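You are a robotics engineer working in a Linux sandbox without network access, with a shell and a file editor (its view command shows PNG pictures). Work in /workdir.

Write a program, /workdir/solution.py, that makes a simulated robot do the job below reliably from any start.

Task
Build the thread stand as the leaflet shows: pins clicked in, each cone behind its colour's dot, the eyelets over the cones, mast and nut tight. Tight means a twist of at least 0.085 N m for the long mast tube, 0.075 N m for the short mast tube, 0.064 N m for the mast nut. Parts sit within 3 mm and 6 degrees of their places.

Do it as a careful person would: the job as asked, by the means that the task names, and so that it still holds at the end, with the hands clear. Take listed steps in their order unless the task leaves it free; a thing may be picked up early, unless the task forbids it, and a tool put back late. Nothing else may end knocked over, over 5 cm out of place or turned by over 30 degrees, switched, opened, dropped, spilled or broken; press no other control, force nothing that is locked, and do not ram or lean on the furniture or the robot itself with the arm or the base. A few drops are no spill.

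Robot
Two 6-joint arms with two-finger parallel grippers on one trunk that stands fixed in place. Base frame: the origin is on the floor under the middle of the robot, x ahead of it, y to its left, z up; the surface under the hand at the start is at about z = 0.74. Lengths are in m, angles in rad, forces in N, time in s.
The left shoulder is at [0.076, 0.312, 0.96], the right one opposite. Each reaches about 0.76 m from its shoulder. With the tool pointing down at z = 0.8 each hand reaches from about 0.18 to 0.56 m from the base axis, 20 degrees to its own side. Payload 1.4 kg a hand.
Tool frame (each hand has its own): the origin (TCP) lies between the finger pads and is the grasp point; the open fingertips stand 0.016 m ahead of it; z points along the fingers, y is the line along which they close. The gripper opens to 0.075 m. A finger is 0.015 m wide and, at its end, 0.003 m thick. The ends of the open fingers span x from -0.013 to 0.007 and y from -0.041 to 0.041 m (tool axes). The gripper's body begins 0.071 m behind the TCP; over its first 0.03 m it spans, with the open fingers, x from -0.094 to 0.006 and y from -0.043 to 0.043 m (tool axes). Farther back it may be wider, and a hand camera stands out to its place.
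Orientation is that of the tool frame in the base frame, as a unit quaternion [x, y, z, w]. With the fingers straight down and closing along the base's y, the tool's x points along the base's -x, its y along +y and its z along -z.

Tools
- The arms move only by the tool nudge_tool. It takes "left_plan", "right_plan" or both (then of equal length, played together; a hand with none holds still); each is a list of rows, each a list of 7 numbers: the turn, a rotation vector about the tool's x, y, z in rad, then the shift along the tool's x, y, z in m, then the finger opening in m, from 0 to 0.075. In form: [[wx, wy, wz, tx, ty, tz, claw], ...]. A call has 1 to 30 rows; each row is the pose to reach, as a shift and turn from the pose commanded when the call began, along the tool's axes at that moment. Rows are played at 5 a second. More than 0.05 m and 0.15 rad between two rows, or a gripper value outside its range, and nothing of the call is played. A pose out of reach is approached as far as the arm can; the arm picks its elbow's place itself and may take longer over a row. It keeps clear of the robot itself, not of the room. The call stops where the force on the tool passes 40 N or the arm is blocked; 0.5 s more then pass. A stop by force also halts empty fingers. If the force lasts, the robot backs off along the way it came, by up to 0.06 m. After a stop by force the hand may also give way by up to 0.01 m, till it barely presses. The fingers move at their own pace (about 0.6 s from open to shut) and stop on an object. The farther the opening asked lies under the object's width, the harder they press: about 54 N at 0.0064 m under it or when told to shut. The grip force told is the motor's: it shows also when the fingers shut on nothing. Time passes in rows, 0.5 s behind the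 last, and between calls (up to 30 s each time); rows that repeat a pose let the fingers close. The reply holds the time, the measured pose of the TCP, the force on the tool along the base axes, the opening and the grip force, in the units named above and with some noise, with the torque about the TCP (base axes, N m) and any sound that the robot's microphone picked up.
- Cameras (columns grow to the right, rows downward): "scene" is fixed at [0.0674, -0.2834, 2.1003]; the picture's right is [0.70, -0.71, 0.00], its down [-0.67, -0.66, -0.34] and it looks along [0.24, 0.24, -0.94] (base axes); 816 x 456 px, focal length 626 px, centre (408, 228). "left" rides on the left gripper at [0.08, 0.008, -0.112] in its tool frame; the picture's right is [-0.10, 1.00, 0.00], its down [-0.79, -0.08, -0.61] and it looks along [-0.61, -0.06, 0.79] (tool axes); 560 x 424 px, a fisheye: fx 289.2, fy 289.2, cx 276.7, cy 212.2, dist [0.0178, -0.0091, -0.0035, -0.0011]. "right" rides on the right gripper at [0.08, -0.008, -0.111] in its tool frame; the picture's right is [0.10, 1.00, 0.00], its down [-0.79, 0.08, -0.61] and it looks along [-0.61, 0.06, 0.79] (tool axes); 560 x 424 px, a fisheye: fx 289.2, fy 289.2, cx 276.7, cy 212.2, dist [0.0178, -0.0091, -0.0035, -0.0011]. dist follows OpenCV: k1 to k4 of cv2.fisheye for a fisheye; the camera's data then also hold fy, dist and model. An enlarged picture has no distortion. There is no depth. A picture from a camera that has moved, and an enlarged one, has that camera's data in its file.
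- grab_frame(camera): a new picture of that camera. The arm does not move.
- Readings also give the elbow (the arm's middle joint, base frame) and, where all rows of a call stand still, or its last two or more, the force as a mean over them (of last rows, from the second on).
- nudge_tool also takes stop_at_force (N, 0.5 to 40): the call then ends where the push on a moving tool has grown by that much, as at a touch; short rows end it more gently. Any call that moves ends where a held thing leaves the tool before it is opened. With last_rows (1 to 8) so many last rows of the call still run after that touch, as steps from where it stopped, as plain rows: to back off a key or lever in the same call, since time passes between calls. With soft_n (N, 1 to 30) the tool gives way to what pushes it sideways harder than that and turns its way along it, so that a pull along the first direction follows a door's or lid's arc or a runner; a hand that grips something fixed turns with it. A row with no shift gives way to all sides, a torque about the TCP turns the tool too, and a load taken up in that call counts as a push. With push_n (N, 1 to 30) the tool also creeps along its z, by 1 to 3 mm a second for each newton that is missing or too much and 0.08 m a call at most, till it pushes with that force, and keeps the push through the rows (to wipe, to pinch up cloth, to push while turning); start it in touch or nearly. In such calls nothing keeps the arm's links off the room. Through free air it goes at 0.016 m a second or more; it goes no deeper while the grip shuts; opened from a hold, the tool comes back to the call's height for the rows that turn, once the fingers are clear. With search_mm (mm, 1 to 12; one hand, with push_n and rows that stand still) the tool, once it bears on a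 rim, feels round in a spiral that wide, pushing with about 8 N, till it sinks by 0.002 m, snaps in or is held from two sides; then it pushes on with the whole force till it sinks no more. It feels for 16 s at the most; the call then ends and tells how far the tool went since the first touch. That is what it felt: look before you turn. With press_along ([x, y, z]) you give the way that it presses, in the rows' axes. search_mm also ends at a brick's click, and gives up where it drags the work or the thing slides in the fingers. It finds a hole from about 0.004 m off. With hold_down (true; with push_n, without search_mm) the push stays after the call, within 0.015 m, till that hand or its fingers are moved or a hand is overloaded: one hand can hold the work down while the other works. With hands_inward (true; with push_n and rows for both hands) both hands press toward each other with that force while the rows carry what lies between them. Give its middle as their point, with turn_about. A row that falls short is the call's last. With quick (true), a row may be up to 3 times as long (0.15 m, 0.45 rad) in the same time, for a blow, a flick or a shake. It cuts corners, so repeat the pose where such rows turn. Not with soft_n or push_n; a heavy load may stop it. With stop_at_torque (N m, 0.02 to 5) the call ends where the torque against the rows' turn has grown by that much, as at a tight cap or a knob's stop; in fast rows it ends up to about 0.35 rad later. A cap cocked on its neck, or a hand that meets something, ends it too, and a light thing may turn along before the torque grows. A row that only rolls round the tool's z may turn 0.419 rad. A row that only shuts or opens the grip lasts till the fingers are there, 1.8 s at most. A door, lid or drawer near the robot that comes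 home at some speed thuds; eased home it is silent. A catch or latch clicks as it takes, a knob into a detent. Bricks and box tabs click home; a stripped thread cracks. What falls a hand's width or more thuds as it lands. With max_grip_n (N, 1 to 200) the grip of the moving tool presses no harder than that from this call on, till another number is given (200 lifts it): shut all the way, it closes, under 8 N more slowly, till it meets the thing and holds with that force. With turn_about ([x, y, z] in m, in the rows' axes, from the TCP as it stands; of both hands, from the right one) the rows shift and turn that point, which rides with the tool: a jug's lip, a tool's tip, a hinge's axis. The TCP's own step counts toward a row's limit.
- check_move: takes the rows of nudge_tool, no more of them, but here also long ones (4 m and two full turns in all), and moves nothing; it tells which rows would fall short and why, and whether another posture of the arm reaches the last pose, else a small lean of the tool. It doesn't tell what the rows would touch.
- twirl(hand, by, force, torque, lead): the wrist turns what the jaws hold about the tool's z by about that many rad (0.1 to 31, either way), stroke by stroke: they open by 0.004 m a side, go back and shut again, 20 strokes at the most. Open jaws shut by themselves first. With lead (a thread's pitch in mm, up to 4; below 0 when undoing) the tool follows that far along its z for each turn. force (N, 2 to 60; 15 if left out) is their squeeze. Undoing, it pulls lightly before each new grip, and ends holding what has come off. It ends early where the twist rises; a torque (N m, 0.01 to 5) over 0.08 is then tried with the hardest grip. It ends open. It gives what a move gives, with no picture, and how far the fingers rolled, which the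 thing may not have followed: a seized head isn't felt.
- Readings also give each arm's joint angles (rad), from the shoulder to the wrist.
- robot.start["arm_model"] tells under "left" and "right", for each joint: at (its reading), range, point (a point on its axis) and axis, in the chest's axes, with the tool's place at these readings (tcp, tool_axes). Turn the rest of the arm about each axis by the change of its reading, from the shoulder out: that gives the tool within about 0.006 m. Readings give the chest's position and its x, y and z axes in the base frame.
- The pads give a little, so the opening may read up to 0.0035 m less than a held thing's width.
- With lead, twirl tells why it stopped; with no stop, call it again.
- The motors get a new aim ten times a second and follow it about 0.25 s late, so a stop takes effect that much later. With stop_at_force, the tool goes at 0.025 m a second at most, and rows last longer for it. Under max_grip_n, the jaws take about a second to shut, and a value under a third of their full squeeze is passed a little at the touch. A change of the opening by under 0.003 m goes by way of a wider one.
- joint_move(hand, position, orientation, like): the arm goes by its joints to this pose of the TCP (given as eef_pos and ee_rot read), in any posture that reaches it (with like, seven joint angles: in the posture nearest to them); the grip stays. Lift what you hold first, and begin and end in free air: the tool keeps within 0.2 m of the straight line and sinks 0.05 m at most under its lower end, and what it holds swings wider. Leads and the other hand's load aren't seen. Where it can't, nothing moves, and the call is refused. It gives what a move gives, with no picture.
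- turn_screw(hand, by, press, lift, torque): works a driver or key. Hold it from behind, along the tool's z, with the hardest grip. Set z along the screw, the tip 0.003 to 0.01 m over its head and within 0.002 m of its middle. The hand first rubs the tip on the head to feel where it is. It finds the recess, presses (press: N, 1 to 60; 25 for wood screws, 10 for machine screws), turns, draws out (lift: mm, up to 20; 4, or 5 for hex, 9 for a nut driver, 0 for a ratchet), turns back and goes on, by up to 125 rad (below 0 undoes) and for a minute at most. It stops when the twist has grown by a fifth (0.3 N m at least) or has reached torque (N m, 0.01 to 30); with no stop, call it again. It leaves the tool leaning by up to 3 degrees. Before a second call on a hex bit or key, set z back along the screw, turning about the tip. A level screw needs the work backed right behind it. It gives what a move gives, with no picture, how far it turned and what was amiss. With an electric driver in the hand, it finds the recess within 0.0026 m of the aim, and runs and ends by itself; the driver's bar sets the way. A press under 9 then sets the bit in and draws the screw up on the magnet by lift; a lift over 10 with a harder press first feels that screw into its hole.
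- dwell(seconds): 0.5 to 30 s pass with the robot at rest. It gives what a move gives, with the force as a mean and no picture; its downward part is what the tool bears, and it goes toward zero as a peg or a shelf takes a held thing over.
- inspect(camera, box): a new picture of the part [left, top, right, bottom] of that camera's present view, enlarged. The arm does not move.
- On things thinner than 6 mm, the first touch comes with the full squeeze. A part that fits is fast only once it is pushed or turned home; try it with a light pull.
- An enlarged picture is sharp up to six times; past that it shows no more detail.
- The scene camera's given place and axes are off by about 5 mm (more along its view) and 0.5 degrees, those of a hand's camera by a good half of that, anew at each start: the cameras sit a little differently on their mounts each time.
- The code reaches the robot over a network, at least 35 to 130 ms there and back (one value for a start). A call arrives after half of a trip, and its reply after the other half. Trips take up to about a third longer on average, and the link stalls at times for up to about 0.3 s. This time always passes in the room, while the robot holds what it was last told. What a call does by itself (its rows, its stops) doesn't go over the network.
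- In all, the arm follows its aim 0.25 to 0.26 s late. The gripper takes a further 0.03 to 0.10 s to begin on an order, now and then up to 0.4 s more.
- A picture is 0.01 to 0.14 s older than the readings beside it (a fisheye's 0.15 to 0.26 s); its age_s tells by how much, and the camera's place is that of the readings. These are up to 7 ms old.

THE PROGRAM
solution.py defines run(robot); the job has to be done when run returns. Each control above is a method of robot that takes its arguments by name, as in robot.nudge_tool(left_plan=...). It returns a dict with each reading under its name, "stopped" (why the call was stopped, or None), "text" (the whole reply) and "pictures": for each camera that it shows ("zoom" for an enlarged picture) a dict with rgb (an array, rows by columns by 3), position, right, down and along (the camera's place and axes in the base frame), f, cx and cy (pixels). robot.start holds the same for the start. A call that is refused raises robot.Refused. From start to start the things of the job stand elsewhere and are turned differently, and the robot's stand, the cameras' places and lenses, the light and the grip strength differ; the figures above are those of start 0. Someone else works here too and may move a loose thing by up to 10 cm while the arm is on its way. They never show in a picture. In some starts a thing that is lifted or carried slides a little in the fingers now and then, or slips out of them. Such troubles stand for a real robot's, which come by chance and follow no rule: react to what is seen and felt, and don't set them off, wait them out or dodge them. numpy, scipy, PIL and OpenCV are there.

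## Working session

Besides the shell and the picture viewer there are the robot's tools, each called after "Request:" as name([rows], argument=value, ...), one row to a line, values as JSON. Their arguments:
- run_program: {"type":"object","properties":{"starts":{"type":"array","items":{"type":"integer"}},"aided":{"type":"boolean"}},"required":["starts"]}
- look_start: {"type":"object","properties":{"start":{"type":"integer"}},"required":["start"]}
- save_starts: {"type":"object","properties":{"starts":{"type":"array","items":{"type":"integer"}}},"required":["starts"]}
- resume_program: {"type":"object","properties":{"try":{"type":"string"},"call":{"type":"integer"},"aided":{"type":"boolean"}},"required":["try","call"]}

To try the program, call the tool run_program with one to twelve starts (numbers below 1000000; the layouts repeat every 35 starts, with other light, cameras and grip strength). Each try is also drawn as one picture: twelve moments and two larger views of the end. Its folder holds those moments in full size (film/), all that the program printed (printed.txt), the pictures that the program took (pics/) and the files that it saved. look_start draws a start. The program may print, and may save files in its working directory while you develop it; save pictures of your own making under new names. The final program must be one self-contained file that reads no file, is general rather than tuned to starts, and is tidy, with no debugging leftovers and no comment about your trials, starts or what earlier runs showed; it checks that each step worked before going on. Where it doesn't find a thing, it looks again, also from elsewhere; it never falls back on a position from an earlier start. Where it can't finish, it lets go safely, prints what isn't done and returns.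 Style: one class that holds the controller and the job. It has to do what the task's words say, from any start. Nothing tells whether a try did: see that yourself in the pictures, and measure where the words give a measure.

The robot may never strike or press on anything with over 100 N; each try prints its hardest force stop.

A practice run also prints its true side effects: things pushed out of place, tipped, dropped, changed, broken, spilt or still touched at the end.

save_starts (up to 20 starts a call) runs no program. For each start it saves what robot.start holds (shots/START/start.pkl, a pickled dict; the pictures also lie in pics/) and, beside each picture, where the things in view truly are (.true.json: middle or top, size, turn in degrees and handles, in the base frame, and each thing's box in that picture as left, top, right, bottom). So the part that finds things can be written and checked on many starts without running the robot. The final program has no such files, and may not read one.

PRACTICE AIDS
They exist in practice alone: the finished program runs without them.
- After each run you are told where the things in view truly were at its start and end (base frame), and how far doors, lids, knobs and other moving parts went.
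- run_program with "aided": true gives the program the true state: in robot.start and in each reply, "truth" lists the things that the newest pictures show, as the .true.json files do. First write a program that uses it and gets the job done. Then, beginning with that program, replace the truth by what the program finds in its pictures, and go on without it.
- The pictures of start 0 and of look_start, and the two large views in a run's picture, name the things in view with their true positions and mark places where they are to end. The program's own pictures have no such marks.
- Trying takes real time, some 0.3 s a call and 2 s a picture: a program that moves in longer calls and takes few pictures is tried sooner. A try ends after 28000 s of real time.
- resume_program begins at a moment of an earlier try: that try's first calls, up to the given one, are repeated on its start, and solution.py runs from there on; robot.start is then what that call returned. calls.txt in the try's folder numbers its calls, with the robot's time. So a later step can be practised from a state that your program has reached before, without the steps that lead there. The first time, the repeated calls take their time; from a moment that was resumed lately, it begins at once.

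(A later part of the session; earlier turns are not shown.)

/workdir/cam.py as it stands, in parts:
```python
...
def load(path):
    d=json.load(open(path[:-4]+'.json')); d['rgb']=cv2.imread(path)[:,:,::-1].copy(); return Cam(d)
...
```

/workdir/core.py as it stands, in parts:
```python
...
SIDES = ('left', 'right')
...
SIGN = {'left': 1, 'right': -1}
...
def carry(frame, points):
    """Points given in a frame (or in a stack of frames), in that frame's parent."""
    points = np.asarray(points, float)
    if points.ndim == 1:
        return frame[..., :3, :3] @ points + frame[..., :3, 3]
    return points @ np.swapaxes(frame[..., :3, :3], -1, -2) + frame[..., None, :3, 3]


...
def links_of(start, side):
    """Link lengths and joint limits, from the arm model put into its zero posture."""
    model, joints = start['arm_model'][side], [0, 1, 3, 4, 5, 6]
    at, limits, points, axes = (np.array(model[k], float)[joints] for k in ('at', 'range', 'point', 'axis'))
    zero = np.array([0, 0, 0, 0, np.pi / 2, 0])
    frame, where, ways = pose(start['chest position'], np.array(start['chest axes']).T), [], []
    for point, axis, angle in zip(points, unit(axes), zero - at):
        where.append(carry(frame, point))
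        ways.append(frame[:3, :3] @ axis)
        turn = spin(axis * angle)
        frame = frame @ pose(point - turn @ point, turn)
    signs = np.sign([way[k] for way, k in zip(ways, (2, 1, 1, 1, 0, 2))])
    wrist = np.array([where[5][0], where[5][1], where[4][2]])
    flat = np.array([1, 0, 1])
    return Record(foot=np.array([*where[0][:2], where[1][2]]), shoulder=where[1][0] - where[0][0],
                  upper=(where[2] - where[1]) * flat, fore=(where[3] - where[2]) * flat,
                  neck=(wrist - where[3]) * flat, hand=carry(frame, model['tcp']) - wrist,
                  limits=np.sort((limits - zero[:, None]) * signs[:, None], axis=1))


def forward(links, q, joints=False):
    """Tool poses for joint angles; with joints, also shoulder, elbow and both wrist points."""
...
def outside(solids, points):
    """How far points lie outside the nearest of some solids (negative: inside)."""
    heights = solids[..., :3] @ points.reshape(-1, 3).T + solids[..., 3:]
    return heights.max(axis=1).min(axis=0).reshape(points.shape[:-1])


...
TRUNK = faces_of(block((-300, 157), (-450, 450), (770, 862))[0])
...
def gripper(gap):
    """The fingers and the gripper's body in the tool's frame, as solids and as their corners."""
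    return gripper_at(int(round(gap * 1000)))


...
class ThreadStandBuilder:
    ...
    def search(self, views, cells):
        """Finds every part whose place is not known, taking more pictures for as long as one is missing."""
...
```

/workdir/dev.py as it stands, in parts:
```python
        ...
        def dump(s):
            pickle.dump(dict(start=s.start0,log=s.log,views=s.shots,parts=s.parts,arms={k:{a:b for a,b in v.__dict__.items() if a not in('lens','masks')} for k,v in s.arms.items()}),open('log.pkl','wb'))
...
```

```bash
cd /workdir; cat src/n_plan.py src/o_job.py | tail -c +29001; cat dev.py; cat dry.py; cat build.sh; cat solution.py
```

```text
import pickle,time,sys,traceback,copy
import numpy as np
from core import *
import core
np.set_printoptions(precision=4,suppress=True,linewidth=200)
KIND={'cone holder':'holder','overlock cone':'cone','thread guide arm':'arm','spool pin':'pin','long mast tube':'long tube','short mast tube':'short tube','mast nut':'nut'}
def mm(v): return np.round(np.asarray(v)*1000,1)
def slim(v):
    d={k:x for k,x in v.__dict__.items() if k not in('maps','rgb','free')}; d['whole']=hasattr(v,'free')
    return d
def logged(cls):
    class Dev(cls):
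        def __init__(s,robot,resume=None):
            s.log=[]; s.shots=[]; s.calls=0; s.truth=[]
            if resume:
                s.__dict__.update(pickle.load(open('/workdir/runs/'+resume+'.pkl','rb'))); s.robot=robot
                if 'left_eef_pos' in robot.start: s.reply=robot.start
                for k,a in s.arms.items():
                    if max(np.divide(apart(a.aim,s.read(k)),(0.008,0.08)))>1: print('resync',k,apart(a.aim,s.read(k))); a.aim=s.read(k)
            else:
                super().__init__(robot); s.start0={k:v for k,v in robot.start.items()}
                lt=[t for t in robot.start.get('truth',[]) if t['name']=='long mast tube']
                s.O=np.array([lt[0]['centre'][0]-0.045,lt[0]['centre'][1]+0.18,0.769]) if lt else None
        def call(s,name,**a):
            r=super().call(name,**a); s.calls+=1; s.log.append((name,a,{k:v for k,v in r.items() if k!='pictures'}))
            if r.get('truth'): s.truth=r['truth']
            if r.get('stopped') and 'torque grew' not in r['stopped']: print('   !! call',s.calls,'t',r.get('t'),r['stopped'][:200])
            for l in r['text'].split('\n'):
                if 'out of reach' in l: print('   !! call',s.calls,l[:220])
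            if r.get('heard'): print('   heard',r['heard'],'call',s.calls)
            return r
        def take(s,side,box=None):
            v=super().take(side,box); v.n=s.calls; v.truth=s.truth
            v.state=copy.deepcopy(dict(parts=s.parts,plate=s.plate,held={k:[i for i,p in enumerate(s.parts) if p is a.held] for k,a in s.arms.items()})); v.reply={k:x for k,x in s.reply.items() if k not in('pictures','text','truth')}
            s.shots.append(slim(v)); return v
        def tr(s,part,frame):
            c=[t for t in s.truth if KIND.get(t['name'])==part.kind]
            if not c or s.O is None: return ''
            m=carry(frame,SHAPES[part.kind].middle); t=min(c,key=lambda t:np.linalg.norm(np.array(t['centre'])-s.O-m))
            return 'TRUE %s tilt %d yaw %d'%(mm(np.array(t['centre'])-s.O-m),t['tilt'],t['yaw'])
        PEEK=False
        def peek(s,side,part):
            if s.PEEK:
                F=s.frame_of(part); s.sight(side,part,F,[F[:3,3]-0.012*UP]); print('   peek',s.calls,mm(carry(F,SHAPES[part.kind].middle)),s.tr(part,F))
        def cheat_stock(s):
            views=[]
            for side in SIDES: s.park(OTHER[side]); views+=s.calibrate(side)
            views=s.survey(table_cells(0.04),views,times=2,learn=True); edge=find_leaflet(views)
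            if edge is not None: s.leaflet=carry(edge,LEAFLET/1000)
            import fake
            s.T=s.start0['truth']; roots={k:a.root for k,a in s.arms.items()}; lf=s.leaflet
            s.T=max([s.start0['truth']]+[v['truth'] for v in s.shots],key=len); fake.stock(s,0,0); s.leaflet=lf
            for k,a in s.arms.items(): a.root=roots[k]
        def stocked(s):
            print('STOCK t',s.reply['t'],'cpu',round(time.process_time()),'leaflet',mm(s.leaflet[:2,:2]).tolist())
            for p in s.parts[1:]: print('   ',p.kind,p.colour or '',mm(p.frame[:3,3]),p.frame[:3,2].round(2),s.tr(p,p.frame))
            s.checkpoint('e0')
        def checkpoint(s,name):
            for a in s.arms.values(): a.masks.clear()
            pickle.dump({k:v for k,v in s.__dict__.items() if k not in('robot','log','shots')},open(name+'.pkl','wb')); print('CHECKPOINT',name,'call',s.calls,'t',s.reply['t'],'cpu',round(time.process_time()))
        def dump(s):
            pickle.dump(dict(start=s.start0,log=s.log,views=s.shots,parts=s.parts,arms={k:{a:b for a,b in v.__dict__.items() if a not in('lens','masks')} for k,v in s.arms.items()}),open('log.pkl','wb'))
    return Dev
def session(robot,fn,resume=None):
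    b=logged(ThreadStandBuilder)(robot,resume)
    f=open('out.txt','w',buffering=1); sys.stdout=f
    try: fn(b)
    except Exception: traceback.print_exc(file=f)
    finally: b.dump(); f.close(); sys.stdout=sys.__stdout__
import os; os.environ['OMP_NUM_THREADS']=os.environ['OPENBLAS_NUM_THREADS']='1'
from fake import *
import io,contextlib
cv2.setNumThreads(1)
core.fit_shape=lambda shape,frame,sights,moves:Record(frame=frame,share=0.6,seen=50,score=1)
core.measure_marks=lambda v,w:(list(w),project(v,MARKS[list(w)]))
core.match_marks=lambda v:([],None)
class Dry(Fake):
    calls=0; strokes=0; cur=None
    def __init__(s,n,lie):
        super().__init__(n); s.robot=Record(Refused=KeyError); s.n=n; s.lie=lie; s.notes=[]
        for k in SIDES: s.reply[k+'_force']=s.reply[k+'_wrist_torque']=[0,0,0]
    def take_stock(s): stock(s,s.n,s.lie)
    def stocked(s): pass
    def peek(s,*a): pass
    def checkpoint(s,n): pass
    def tr(s,*a): return ''
    def fit_part(s,e): s.cur=e; s.strokes=0; super().fit_part(e)
    def look_at(s,sides,points,*a,**k):
        r=super().look_at(sides,points,*a,**k)
        if r is None: s.notes.append('nolook:%s%d'%(s.cur.name,len(sides)))
        return r
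    def travel(s,side,goal,opening=None):
        r=super().travel(side,goal,opening)
        if not r: s.notes.append('noway:%s/%s'%(s.cur.name,sys._getframe(1).f_code.co_name))
        return r
    def plan(s,parts,e):
        p=super().plan(parts,e)
        if p.stage is not None: s.notes.append('stage:'+e.name)
        return p
    def call(s,name,**a):
        r=super().call(name,**a); s.calls+=1; r['t']=round(s.t)
        for k in SIDES:
            if k+'_plan' in a:
                if r[k+'_finger_gap']==0: r[k+'_finger_gap']=HANDLING[s.cur.kind].width
                if s.cur and s.cur.kind=='pin': s.clicks+=1
                if 'stop_at_torque' in a:
                    s.strokes+=1
                    if s.strokes>4*HANDLING[s.cur.kind].thread.turns: r['stopped']='torque'
        return r
    def play(s,side,poses,opening=None,**o):
        if 'stop_at_torque' in o and s.strokes>=4*HANDLING[s.cur.kind].thread.turns-1: poses=poses[:1]
        return super().play(side,poses,opening,**o)
if __name__=='__main__':
  for a in sys.argv[1:]:
    n,lie=(a.split(':')+[0])[:2]; b=Dry(int(n),float(lie)*DEG); t0=time.process_time(); f=io.StringIO()
    try:
        with contextlib.redirect_stdout(f): b.build()
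    finally: open('/tmp/dry_%s.txt'%a,'w').write(f.getvalue())
    print(a,'cpu %.0f t %.0f calls %d pics %d'%(time.process_time()-t0,b.t,b.calls,b.pics),b.notes,[l[:70] for l in f.getvalue().split('\n') if l.startswith(('Stopped','While'))],flush=True)
#!/bin/bash
cd /workdir; cat src/[a-z]_*.py > core.py
import sys; sys.path.insert(0,'/workdir')
from dev import *
def job(b):
    rnd=np.random.default_rng(int(abs(b.reply['left_eef_pos'][0])*1e4)+int(abs(b.reply['left_force'][0])*100)); out=[]; t0=time.time()
    for side in SIDES:
        tool=pose([0.33,0.37*SIGN[side],1.0],leaning(0,0.3)); arm=b.arms[side]; arm.root=np.eye(4); b.play(side,tool)
    while time.time()-t0<420:
        side=SIDES[rnd.integers(2)]; arm=b.arms[side]
        y=rnd.uniform(0.1,0.5) if rnd.random()<0.65 else rnd.uniform(-0.4,0.1)
        p=[rnd.uniform(0.14,0.25),y*SIGN[side],0.755+abs(rnd.normal())*0.07]
        T=pose(p,leaning(rnd.uniform(-np.pi,np.pi),rnd.uniform(-60,80)*DEG)@about(2,rnd.choice([0,rnd.uniform(-np.pi,np.pi)])))
        q,room=backward(arm.links,T)
        if room<0.04: continue
        gap=rnd.choice([0.03,0.054,0.075]); S=inverse(arm.aim)@T
        r=b.robot.check_move(**{side+'_plan':[[*spin_of(S[:3,:3]),*S[:3,3],gap]]})
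        out.append((side,T,q,gap,r['text'],{k:v for k,v in r.items() if k not in('pictures','truth','text')}))
    pickle.dump(out,open('probe.pkl','wb')); print(len(out))
def run(robot): session(robot,job)
```

```bash
cd /workdir; cat src/c_shapes.py; cat fake.py
```

```text
# ---------------------------------------------------------------- shapes (given in mm, kept in m)

def turned(profile, at=(0, 0)):
    """A convex piece turned about z from (height, radius) pairs: its corners, finely and coarsely."""
    def corners(count, swell):
        angles = np.arange(count) * 2 * np.pi / count
        return np.array([[at[0] + swell * r * np.cos(a), at[1] + swell * r * np.sin(a), z] for z, r in profile for a in angles])
    ends = (profile[0], profile[-1])
    fine, slope = corners(40, 1.0), (ends[1][1] - ends[0][1]) / (ends[1][0] - ends[0][0])
    bulge = max(r - ends[0][1] - slope * (z - ends[0][0]) for z, r in profile)
    profile = [(z, r + bulge) for z, r in ends]
    return fine, corners(12, 1.02)


def block(xs, ys, zs):
    return (np.array(list(itertools.product(xs, ys, zs)), float),) * 2


def blade(profile, angle):
    """A thin upright plate through the z axis, from (height, radius) pairs."""
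    return (np.array([(x, y, z) for z, r in profile for x in (-r, r) for y in (-0.8, 0.8)]) @ about(2, angle),) * 2


def faces_of(corners):
    """The planes that bound a convex piece, always fourteen of them."""
    planes = ConvexHull(np.asarray(corners, float) / 1000).equations
    return np.resize(planes[np.unique(planes.round(4) + 0.0, axis=0, return_index=True)[1]], (14, 4))


def shape_of(*pieces, **more):
    """A shape's solid pieces, and points along its edges with the two faces that meet there."""
    edges = []
    for number, (corners, _) in enumerate(pieces):
        hull = ConvexHull(corners / 1000)
        for a, neighbours in enumerate(hull.neighbors):
            for b in neighbours[neighbours > a]:
                one, two = hull.equations[[a, b], :3]
                if one @ two < 0.9999:
                    start, end = hull.points[np.intersect1d(hull.simplices[a], hull.simplices[b])]
                    count = max(1, round(np.linalg.norm(end - start) / 0.002))
                    edges += [[*start + (end - start) * (k + 0.5) / count, *unit(end - start), *one, *two, number,
                               np.linalg.norm(end - start) / count] for k in range(count)]
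    edges, corners = np.array(edges), np.vstack([piece[0] for piece in pieces]) / 1000
    cloud = edges[np.unique(np.rint(edges[:, :3] / 0.006), axis=0, return_index=True)[1], :3]
    return Record(cloud=cloud, points=edges[:, :3], along=edges[:, 3:6], faces=(edges[:, 6:9], edges[:, 9:12]), piece=edges[:, 12].astype(int),
                  lengths=edges[:, 13], solids=np.array([faces_of(piece[1]) for piece in pieces]), corners=corners,
                  pieces=[piece[1] / 1000 for piece in pieces],
                  middle=(corners.min(axis=0) + corners.max(axis=0)) / 2, span=np.ptp(corners, axis=0), height=corners[:, 2].max(), **more)


def round_hull(*profile):
    """What a round part's silhouette is made from: its two widest rings, and how much it tapers."""
    (low, wide), (high, narrow) = profile
    rings = [(1.017 * r * np.cos(a), 1.017 * r * np.sin(a), z) for z, r in profile for a in np.arange(12) * np.pi / 6]
    return {'hull': np.array(rings) / 1000, 'taper': np.arctan2(wide - narrow, high - low)}


EYELETS = HOLES + [-0.045, 0, 0.007]
SHAPES = {
    'stud': shape_of(turned([(0, 5), (13, 5), (14, 4)]), shade=0),
    'rest': shape_of(turned([(0, 11), (16, 11)]), shade=0),
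    'long tube': shape_of(turned([(0, 8.4), (115, 8.4)]), turned([(115, 3.8), (125.7, 3.8), (127, 2.8)]),
                          shade=0, shaft=(0.115, 0.0084), taper=0.0),
    'short tube': shape_of(turned([(0, 7), (80, 7)]), turned([(80, 2.8), (102.7, 2.8), (104, 2)]),
                           shade=0, shaft=(0.08, 0.007), taper=0.0),
    'pin': shape_of(turned([(0, 2.8), (1.2, 4), (11, 4)]), turned([(11, 7.5), (14, 7.5)]), turned([(14, 4), (95.2, 4), (97, 2.2)]),
                    shade=0, shaft=(0.095, 0.004), taper=0.043),
    'holder': shape_of(turned([(0, 19), (2, 19)]), *(blade([(2, 18.8), (33.7, 15)], k * np.pi / 4) for k in range(4)),
                       shade=1, finned=True, bores=(0.0045, 0.0045), **round_hull((0, 19), (34, 14.4))),
    'cone': shape_of(turned([(0, 22), (6, 22)]), turned([(6, 25), (9, 26), (87, 18.5), (90, 16.5)]),
                     turned([(90, 12), (100, 11)]), shade=0, bores=(0.0195, 0.009), **round_hull((7, 26), (88, 18))),
    'nut': shape_of(turned([(0, 10), (2, 12), (13, 12), (14, 11)]), shade=1, bores=(0.003, 0.003), **round_hull((0.5, 11.8), (13.7, 11.8))),
    'arm': shape_of(turned([(0, 9), (14, 9)]), block((-6, 6), (-108, -6), (3, 11)), block((-6, 6), (6, 108), (3, 11)),
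                    *(turned([(5.5, 6), (8.5, 6)], at) for at in EYELETS[:, :2] * 1000), shade=0),
}
STUD = np.array([0.045, 0.0, 0.0])


def solids_at(solids, frame):
    normals = solids[..., :3] @ frame[:3, :3].T
    return np.concatenate([normals, solids[..., 3:] - normals @ frame[:3, 3:]], axis=-1)


def outside(solids, points):
    """How far points lie outside the nearest of some solids (negative: inside)."""
    heights = solids[..., :3] @ points.reshape(-1, 3).T + solids[..., 3:]
    return heights.max(axis=1).min(axis=0).reshape(points.shape[:-1])


BOARD, TABLE = -0.018, -0.029
BENCH = shape_of(block((-190, 110), (-320, 320), (-29, -18)), block((-48, 58), (-136, 136), (-18, 0)))
GROUND = np.vstack([BENCH.solids, [faces_of(block((-900, 900), (-900, 900), (-200, -29))[0])]])
WALL = faces_of(block((-900, 900), (630, 900), (-200, 900))[0])
ANY_LEAFLET = np.array([(x + z / 2, y, z) for x in (150, 500) for y in (-330, 320) for z in (-29, 260)])
LEAFLET = np.array([(x, y, z) for x, z in ((-5, 0), (152, 260), (200, 260), (200, 0)) for y in (-220, 220)], float)
UNSEEN = faces_of(block((-240, 200), (-600, 600), (-200, 113))[0])
TRUNK = faces_of(block((-300, 157), (-450, 450), (770, 862))[0])


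def ground_at(places):
    """The height of the plate, the board or the table under some places."""
    x, y = np.asarray(places)[..., 0], np.abs(np.asarray(places)[..., 1])
    return np.where((np.abs(x - 0.005) < 0.053) & (y < 0.136), 0, np.where((np.abs(x + 0.04) < 0.15) & (y < 0.32), BOARD, TABLE))


def table_cells(step, middle=(0, 0), radius=1.0):
    """A grid of places on the ground, over the part of the table that the hands work on."""
    places = np.mgrid[-0.23:0.171:step, -0.44:0.481:step].reshape(2, -1).T
    places = places[np.linalg.norm(places - middle[:2], axis=1) < radius]
    return np.c_[places, ground_at(places)]


def wedge(*sections):
    """The corners of a piece of a finger, from sections given as (z, back edge, thickness)."""
    return np.array([(x, y, z) for z, back, thick in sections for x in (7, back) for y in (0, thick)], float)


FINGER = [wedge((16, -7, 3.5), (-15, -30, 10)), wedge((-15, -30, 10), (-35, -64, 28)), wedge((-35, -64, 28), (-45, -92, 30), (-56, -92, 30))]
BODY = [block(*spans)[0] for spans in (((-94, 7), (-48, 48), (-55, -90)), ((-74, -14), (-30, 30), (-90, -200)),
                                       ((-14, 70), (-12, 12), (-112, -135)), ((66, 100), (-22, 22), (-104, -140)))]
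FINGERTIPS = shape_of(*[((wedge((17, -6.4, 2.3), (-14, -29.5, 8.2)).clip(None, [6, 99, 99]) + [-1, 38.5, 0]) * [1, sign, 1],) * 2
                        for sign in (1, -1)], shade=1)
FINGERTIPS.lengths[FINGERTIPS.points[:, 2] < -0.0135] = 0


HAND_BALLS = np.array([(0, 0, -5, 45), (-20, 22, -55, 40), (-20, -22, -55, 40), (-65, 22, -60, 40), (-65, -22, -60, 40),
                       (-44, 0, -120, 35), (-44, 0, -160, 35), (20, 0, -123, 20), (50, 0, -123, 20), (83, 0, -122, 25)]) / 1000


@functools.lru_cache(maxsize=None)
def gripper_at(gap_mm):
    pieces = [(piece + [0, gap_mm / 2, 0]) * [1, sign, 1] for piece in FINGER for sign in (1, -1)] + BODY
    return Record(solids=np.array([faces_of(piece) for piece in pieces]), corners=np.vstack(pieces) / 1000)


def gripper(gap):
    """The fingers and the gripper's body in the tool's frame, as solids and as their corners."""
    return gripper_at(int(round(gap * 1000)))


def blocked(solids, eye, points, swell, through=1.0):
    """Which solids stand between the eye and each point (through above 1: also behind it)."""
    start = solids[..., :3] @ eye + solids[..., 3] - swell
    rate = np.einsum('skd,nd->nsk', solids[..., :3], points - eye)
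    cross = -start / np.where(np.abs(rate) < 1e-9, 1e-9, rate)
    enter = np.where(rate <= -1e-9, cross, 0).max(axis=2)
    return enter < np.minimum(np.where(rate > -1e-9, cross, through).min(axis=2), through)


def unhidden(lens, camera, solids):
    """A mask of the pixels that see past some solids."""
    height, width = lens.rgb.shape[:2]
    pixels = np.mgrid[1.5:height:4, 1.5:width:4][::-1].transpose(1, 2, 0)
    hidden = blocked(solids, camera[:3, 3], carry(camera, local_rays(lens, pixels.reshape(-1, 2))), 0.003).any(axis=1)
    mask = in_picture(lens, pixels, 5) & ~hidden.reshape(pixels.shape[:2])
    return cv2.resize(np.float32(mask), (width, height), interpolation=cv2.INTER_NEAREST)


# ---------------------------------------------------------------- fitting outlines to pictures

def outline(shape, frame, view, screens):
    """A shape's outline where the view shows it: points, pixels, and the outward direction there."""
    eye = carry(inverse(frame), view.pose[:3, 3])
    sight = eye - shape.points
    keep = np.flatnonzero(((sight * shape.faces[0]).sum(axis=1) > 0) != ((sight * shape.faces[1]).sum(axis=1) > 0))
    own = blocked(shape.solids, eye, shape.points[keep], 0.0003, 3.0)
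    own[np.arange(len(keep)), shape.piece[keep]] = False
    keep = keep[~own.any(axis=1)]
    points = carry(frame, shape.points[keep])
    pixels = project(view, points)
    along = project(view, points + 0.001 * shape.along[keep] @ frame[:3, :3].T) - pixels
    outward = project(view, points + 0.001 * (shape.faces[0] + shape.faces[1])[keep] @ frame[:3, :3].T) - pixels
    normals = unit(along[:, ::-1] * [1, -1])
    normals *= np.sign((normals * outward).sum(axis=1, keepdims=True))
    scale = view.f / np.linalg.norm(sight[keep], axis=1)
    weights = np.minimum(np.linalg.norm(along, axis=1) * shape.lengths[keep] * 1000 / np.maximum(3, 0.002 * scale), 1)
    shown = in_picture(view, pixels, 6) & ((points - view.pose[:3, 3]) @ view.pose[:3, 2] > 0.02)
    if hasattr(view, 'free'):
        shown &= sample(view.free, pixels[None])[0] > 0.99
    if len(screens) and shown.any():
        shown[shown] = ~blocked(screens, view.pose[:3, 3], points[shown], 0.0012, 0.985).any(axis=1)
    return Record(points=points[shown], pixels=pixels[shown], normals=normals[shown], weights=weights[shown], scale=scale[shown])


def edge_strength(view, pixels, normals, reach, shade):
    """How much of an edge lies at each half pixel along the normals, from 0 to 1.
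    With shade 1 only edges that grow brighter outward count."""
    offsets = np.arange(-2 * reach - 2, 2 * reach + 3) / 2
    line = pixels[:, None] + normals[:, None] * offsets[:, None]
    side = normals[:, None, ::-1] * [1, -1]
    strip = np.log(sum(sample(view.rgb, line + k * side) for k in (-1, 0, 1)) / 3 + 25)
    slope = gaussian_filter1d(strip, 1.6 if view.bend is not None else 2.4, axis=1, order=1, mode='nearest')[:, 2:-2] * 2
    size = np.sqrt((slope ** 2).mean(axis=2) + 3 * slope.var(axis=2))
    if shade:
        size *= slope.mean(axis=2) * shade > 0
    ridge = np.maximum(size - gaussian_filter1d(size, 3, axis=1, mode='nearest'), 0)
    return ridge / (0.008 + cv2.dilate(ridge, np.ones((1, 9), np.uint8))) * np.tanh(size / (0.12 if shade else 0.05)) ** 0.5


def best_shift(strength, slopes, weights, search):
    """The parameters (in units of their spreads) that lay most outline points on edges.
    slopes tells by how many pixels each of them moves each point along its normal."""
    rows, half = np.arange(len(strength)), strength.shape[1] // 2
    offsets = (np.arange(strength.shape[1]) - half) / 2
    count, starts = slopes.shape[1], np.zeros((1, slopes.shape[1]))
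    if search:
        spread = np.linalg.norm(slopes, axis=1).mean()
        wide = cv2.dilate(strength, np.ones((1, 2 * int(1 + spread / 4) + 1), np.uint8))
        tries = np.random.default_rng(0).normal(size=(3000, count)) * np.linspace(0.2, 1.3, 3000)[:, None]
        cells = np.clip(np.rint(2 * tries @ slopes.T).astype(int) + half, 0, 2 * half)
        order = np.argsort(0.5 * (tries ** 2).sum(axis=1) - wide[rows, cells] @ weights)
        for shift in tries[order[:60]]:
            if len(starts) < 7 and np.abs((starts - shift) @ slopes.T).mean(axis=1).min() > 1 + spread / 6:
                starts = np.vstack([starts, shift])
    best = None
    for shift in starts:
        for width in (3, 2, 1.5, 1, 1, 0.8, 0.8) if search else (1.5, 1, 1, 0.8, 0.8, 0.8):
            due = slopes @ shift
            pull = strength * np.exp(-0.5 * ((offsets - due[:, None]) / width) ** 2)
            mass = pull.sum(axis=1) + 1e-9
            trust = weights * mass / (mass + 0.7)
            grip = slopes.T @ (slopes * trust[:, None]) / width ** 2 + np.eye(count)
            target = due + 1.4 * (pull @ offsets / mass - due)
            shift = np.linalg.solve(grip, slopes.T @ (trust * target) / width ** 2)
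        hits = (strength * (np.abs(offsets - (slopes @ shift)[:, None]) < 0.8)).max(axis=1)
        score = hits @ weights - 0.5 * shift @ shift
        if best is None or score > best.score:
            best = Record(shift=shift, score=score, share=hits @ weights / weights.sum(), grip=grip)
    return best


def fit_outline(shape, frame, sights, moves):
    moves = np.array(moves, float)
    best = Record(frame=frame, share=0.0, seen=0.0, score=0.0)
    for search in (True, False):
        middle, parts = carry(frame, shape.middle), []
        for view, screens in sights:
            line = outline(shape, frame, view, screens)
            if line.weights.sum() > 3:
                moved = line.points + 0.01 * (moves[:, None, :3] + np.cross(moves[:, None, 3:], line.points - middle))
                line.slopes = (100 * (project(view, moved) - line.pixels) * line.normals).sum(axis=2).T
                parts.append((view, line))
        if not parts:
            return best
        slopes = np.vstack([np.c_[line.slopes, np.outer(line.scale * (0.0005 if shape.shade else 0.0002), np.eye(len(parts))[k])]
                            for k, (_, line) in enumerate(parts)])
        reach = int(np.clip(2.5 * np.linalg.norm(slopes, axis=1).max(), 6, 70)) if search else 6
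        strength = np.vstack([edge_strength(view, line.pixels, line.normals, reach, shape.shade) for view, line in parts])
        weights = np.concatenate([line.weights for _, line in parts])
        best = best_shift(strength, slopes, weights, search)
        step = best.shift[:len(moves)] @ moves
        frame = pose(middle + step[:3], spin(step[3:])) @ pose(-middle) @ frame
        best.frame, best.seen = frame, weights.sum()
    return best


def fit_shape(shape, frame, sights, moves):
    """Fits a shape's pose to views. sights holds (view, solids that may hide it); moves holds the ways
    the pose may be off, each a shift and a turn about the shape's middle of a likely size.
    Gives the pose, the share of the outline that lies on edges, and how much outline was seen."""
    if not hasattr(shape, 'finned'):
        return fit_outline(shape, frame, sights, moves)
    fit = max((fit_outline(shape, frame @ pose(turn=about(2, angle)), sights, [*moves, [0, 0, 0, *0.06 * frame[:3, 2]]])
               for angle in np.arange(5) * 9 * DEG), key=lambda one: one.score)
    fit.frame = pointed(frame, fit.frame[:3, 3], fit.frame[:3, 2])
    return fit


def redirected(view, seen, due):
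    """A view turned a little, so that what it shows at one point comes to lie at another."""
    eye = view.pose[:3, 3]
    return Record(**{**vars(view), 'pose': pose(eye, spin(np.cross(unit(seen - eye), unit(due - eye))) @ view.pose[:3, :3])})


def fit_views(shape, frame, sights, moves):
    """Fits a shape's pose to views that need not quite agree: they are first turned to meet at its middle."""
    fits, middle = [fit_shape(shape, frame, [sight], moves) for sight in sights], carry(frame, shape.middle)
    if len(fits) < 2:
        return fits[0] if fits else Record(frame=frame, share=0.0, seen=0.0)
    seen = np.array([carry(fit.frame, shape.middle) for fit in fits])
    ways = unit(seen - [view.pose[:3, 3] for view, _ in sights])
    grips = np.array([(np.eye(3) - np.outer(way, way)) * fit.share ** 3 for way, fit in zip(ways, fits)])
    step = np.linalg.solve(grips.sum(axis=0) + 0.005 * np.eye(3), np.einsum('nij,nj->i', grips, seen - middle))
    sights = [(redirected(view, point, middle + step), screens) for (view, screens), point in zip(sights, seen)]
    return fit_shape(shape, shifted(frame, step), sights, np.array(moves) * [0.3, 0.3, 0.3, 1, 1, 1])


def slides(*sizes):
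    return [[*np.eye(3)[k] * size, 0, 0, 0] for k, size in enumerate(sizes) if size]


def tilts(*sizes):
    return [[0, 0, 0, *np.eye(3)[k] * size] for k, size in enumerate(sizes) if size]
# offline stand-in for planning checks: perfect arms, synthetic marks
from dev import *
import cam
def layout(s):
    T=cam.truth(s); lt=[t for t in T if t['name']=='long mast tube'][0]
    return T,np.array([lt['centre'][0]-0.045,lt['centre'][1]+0.18,0.769])
class Fake(ThreadStandBuilder):
    def __init__(s,n):
        st=pickle.load(open(f'/workdir/shots/{n}/start.pkl','rb')); super().__init__(Record(start=st)); s.reply=dict(st); s.T,s.O=layout(n); s.t=0; s.pics=0
    def call(s,name,**a):
        if name=='nudge_tool':
            for side in SIDES:
                if side+'_plan' in a:
                    p=a[side+'_plan']; r=p[-1]; T=s.arms[side].aim@pose(r[3:6],spin(r[:3])); s.t+=0.5+0.2*len(p)
                    s.reply[side+'_eef_pos']=T[:3,3]; s.reply[side+'_ee_rot']=Rotation.from_matrix(T[:3,:3]).as_quat(); s.reply[side+'_finger_gap']=r[6]
            s.reply['stopped']=None; s.reply['text']=''
            return s.reply
    def take(s,side,box=None):
        arm=s.arms[side]; v=Record(**vars(arm.lens)); v.free=s.free_mask(side); v.side=side; v.gap=s.gap(side); v.q=backward(arm.links,s.read(side))[0]; s.pics+=1
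        return s.place_view(v)
    def learn_from(s,v): s.arms[v.side].sightings.append(0); return s.place_view(v)
    def find_plate(s,side):
        old=core.plate_in; core.plate_in=lambda v,h:s.arms[side].root@pose(s.O)
        try: return super().find_plate(side)
        finally: core.plate_in=old
LYING={6:None,7:None,17:None}
def stock(b,n,lie=None):
    "fills in the parts from the truth"
    b.searching=False
    for s in SIDES: b.arms[s].root=pose(-b.O)
    b.leaflet=carry(pose([0.15,-0.02,TABLE]),LEAFLET/1000)
    for t in b.T:
        if t['name'] not in KIND: continue
        k=KIND[t['name']]; c=np.array(t['centre'])-b.O; col=None; sh=SHAPES[k]
        if k=='cone': col=[['green','red'],['blue','yellow']][int(c[0]>-0.098)][int(c[1]<-0.222)]
        p=[p for p in b.parts if p.kind==k and p.frame is None and p.colour==col][0]
        if t['tilt']>60: ax=np.r_[np.cos(lie),np.sin(lie),-0.12]
        elif t['tilt']>5:
            d=np.array([-1,0,0]) if c[0]<-0.185 else np.array([0,1,0]); ax=d*np.sin(t['tilt']*DEG)+UP*np.cos(t['tilt']*DEG)
        else: ax=UP
        F=resting(sh,c,ax) if k!='arm' else pose(c-sh.middle); p.frame=shifted(F,c-carry(F,sh.middle))
    for p in b.parts[1:]:
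        for place in HANDLING[p.kind].rests: b.fixtures.append(carry(p.frame,[*place,0])*[1,1,0]+BOARD*UP+SHAPES['rest'].cloud)
```

```bash
cd /workdir; cat > /tmp/p1.py <<'E'
import sys; sys.path.insert(0,'/workdir')
from dev import *
import collections,re
P=[]
for s in (0,1,4):
    p=pickle.load(open(f'runs/026_start{s}/probe.pkl','rb')); P+=[(s,)+x for x in p]
print(len(P))
c=collections.Counter(re.sub(r'[-\d.]+','#',x[5]) for x in P)
for k,v in c.most_common(20): print(v,repr(k[:500]))
print(P[0][6])
for x in P:
    if 'body' in x[5]: print(x[5]); print(x[6]); break
E
python /tmp/p1.py
```

```text
3741
1393 'every row is in reach'
791 "right hand would fall short: row # (row #: the arm would meet the robot's body; short by # m and # rad; no clear posture reaches the last pose from here)"
764 "left hand would fall short: row # (row #: the arm would meet the robot's body; short by # m and # rad; no clear posture reaches the last pose from here)"
360 "right hand would fall short: row # (row #: the arm would meet the robot's body; short by # m and # rad; no clear posture reaches the last pose from here; it does with the tool turned by [#, #, #] rad about the base axes)"
336 "left hand would fall short: row # (row #: the arm would meet the robot's body; short by # m and # rad; no clear posture reaches the last pose from here; it does with the tool turned by [#, #, #] rad about the base axes)"
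33 'right hand would fall short: row # (row #: joint # at its end (# is at the shoulder); short by # m and # rad; no clear posture reaches the last pose from here)'
27 'left hand would fall short: row # (row #: joint # at its end (# is at the shoulder); short by # m and # rad; no clear posture reaches the last pose from here)'
13 "right hand would fall short: row # (row #: the arm would meet the robot's body; short by # m and # rad; another posture of the arm reaches the last pose)"
9 "left hand would fall short: row # (row #: the arm would meet the robot's body; short by # m and # rad; another posture of the arm reaches the last pose)"
4 'right hand would fall short: row # (row #: joint # at its end (# is at the shoulder); short by # m and # rad; no clear posture reaches the last pose from here; it does with the tool turned by [#, #, #] rad about the base axes)'
3 'right hand would fall short: row # (row #: joint # at its end (# is at the shoulder); short by # m and # rad; another posture of the arm reaches the last pose)'
3 'left hand would fall short: row # (row #: joint # at its end (# is at the shoulder); short by # m and # rad; another posture of the arm reaches the last pose)'
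2 'right hand would fall short: row # (row #: the arm would meet the other arm; short by # m and # rad; no clear posture reaches the last pose from here; it does with the tool turned by [#, #, #] rad about the base axes)'
1 'left hand would fall short: row # (row #: joint # at its end (# is at the shoulder); short by # m and # rad; no clear posture reaches the last pose from here; it does with the tool turned by [#, #, #] rad about the base axes)'
1 'left hand would fall short: row # (row #: the arm would meet the other arm; short by # m and # rad; no clear posture reaches the last pose from here)'
1 'right hand would fall short: row # (row #: joint #, # at its end (# is at the shoulder); short by # m and # rad; no clear posture reaches the last pose from here)'
{'stopped': None, 'right hand would fall short': "row 1 (row 1: the arm would meet the robot's body; short by 0.064 m and 0.262 rad; another posture of the arm reaches the last pose)"}
right hand would fall short: row 1 (row 1: the arm would meet the robot's body; short by 0.064 m and 0.262 rad; another posture of the arm reaches the last pose)
{'stopped': None, 'right hand would fall short': "row 1 (row 1: the arm would meet the robot's body; short by 0.064 m and 0.262 rad; another posture of the arm reaches the last pose)"}
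```

```bash
cd /workdir; cat > /tmp/p2.py <<'E'
import sys; sys.path.insert(0,'/workdir')
from dev import *
import collections,re
P=[]
for s in (0,1,4):
    p=pickle.load(open(f'runs/026_start{s}/probe.pkl','rb')); st=pickle.load(open(f'runs/026_start{s}/log.pkl','rb'))['start']
    L={k:links_of(st,k) for k in SIDES}; print(st['chest position'],L['left'])
    for side,T,q,gap,text,_ in p:
        if 'every row' in text: y=0
        elif 'body' in text and 'no clear' in text: y=1
        else: continue
        m=re.search(r'short by ([\d.]+) m and ([\d.]+)',text)
        tool,chain=forward(L[side],q,joints=True)
        P.append(dict(s=s,side=side,T=T,q=q,gap=gap,y=y,chain=chain,short=float(m[1]) if m else 0,shorta=float(m[2]) if m else 0))
pickle.dump(P,open('/tmp/P.pkl','wb'))
y=np.array([p['y'] for p in P])
d=np.array([outside(TRUNK[None],carry(p['T'],gripper(p['gap']).corners)).min() for p in P])
for lo,hi in zip(np.arange(-0.05,0.09,0.01),np.arange(-0.04,0.1,0.01)):
    m=(d>=lo)&(d<hi); print(round(lo,3),m.sum(),y[m].mean().round(2) if m.any() else '')
import matplotlib; matplotlib.use('Agg'); import matplotlib.pyplot as plt
fig,ax=plt.subplots(2,2,figsize=(16,12))
T=np.array([p['T'] for p in P]); sg=np.array([SIGN[p['side']] for p in P])
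m=d>0.0
ax[0,0].scatter(T[m,1,3]*sg[m],T[m,0,3],c=y[m],s=8,cmap='coolwarm'); ax[0,1].scatter(T[m,2,3],T[m,0,3],c=y[m],s=8,cmap='coolwarm')
ax[1,0].scatter(T[:,1,3]*sg,d,c=y,s=8,cmap='coolwarm'); ax[1,1].scatter(T[:,2,3],d,c=y,s=8,cmap='coolwarm')
plt.savefig('/tmp/p2.png',dpi=70)
E
python /tmp/p2.py
```

```text
[-0.0001, -0.0001, 0.9598] namespace(foot=array([0.0599, 0.2999, 0.9598]), shoulder=np.float64(0.019983211145946686), upper=array([0.0001, 0.    , 0.264 ]), fore=array([-0.06 , -0.   ,  0.245]), neck=array([0.   , 0.   , 0.074]), hand=array([0.0439, 0.    , 0.1663]), limits=array([[-3.0194,  2.5831],
       [-1.5359,  2.0595],
       [ 0.0349,  3.0543],
       [-1.5359,  1.5359],
       [-1.5359,  1.5359],
       [-2.0595,  2.0595]]))
[-0.0, -0.0, 0.9598] namespace(foot=array([0.0599, 0.3   , 0.9598]), shoulder=np.float64(0.019984240295405818), upper=array([-0.0001,  0.    ,  0.264 ]), fore=array([-0.06  ,  0.    ,  0.2451]), neck=array([-0.   , -0.   ,  0.074]), hand=array([0.044 , 0.0001, 0.1664]), limits=array([[-3.0194,  2.5831],
       [-1.5359,  2.0595],
       [ 0.0349,  3.0543],
       [-1.5359,  1.5359],
       [-1.5359,  1.5359],
       [-2.0595,  2.0595]]))
[0.0001, 0.0002, 0.9601] namespace(foot=array([0.0601, 0.3002, 0.9601]), shoulder=np.float64(0.020041178080388203), upper=array([-0.0001, -0.    ,  0.264 ]), fore=array([-0.0601,  0.    ,  0.245 ]), neck=array([ 0.0001, -0.    ,  0.0741]), hand=array([ 0.044 , -0.    ,  0.1663]), limits=array([[-3.0194,  2.5831],
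       [-1.5359,  2.0595],
       [ 0.0349,  3.0543],
       [-1.5359,  1.5359],
       [-1.5359,  1.5359],
       [-2.0595,  2.0595]]))
-0.05 403 1.0
-0.04 463 1.0
-0.03 416 1.0
-0.02 403 0.99
-0.01 441 0.82
0.0 357 0.4
0.01 363 0.13
0.02 276 0.02
0.03 208 0.02
0.04 165 0.02
0.05 98 0.03
0.06 39 0.0
0.07 7 0.0
0.08 2 0.0
0.09 1 0.0Traceback (most recent call last):
  File "/tmp/p2.py", line 20, in <module>
    import matplotlib; matplotlib.use('Agg'); import matplotlib.pyplot as plt
    ^^^^^^^^^^^^^^^^^
ModuleNotFoundError: No module named 'matplotlib'
```

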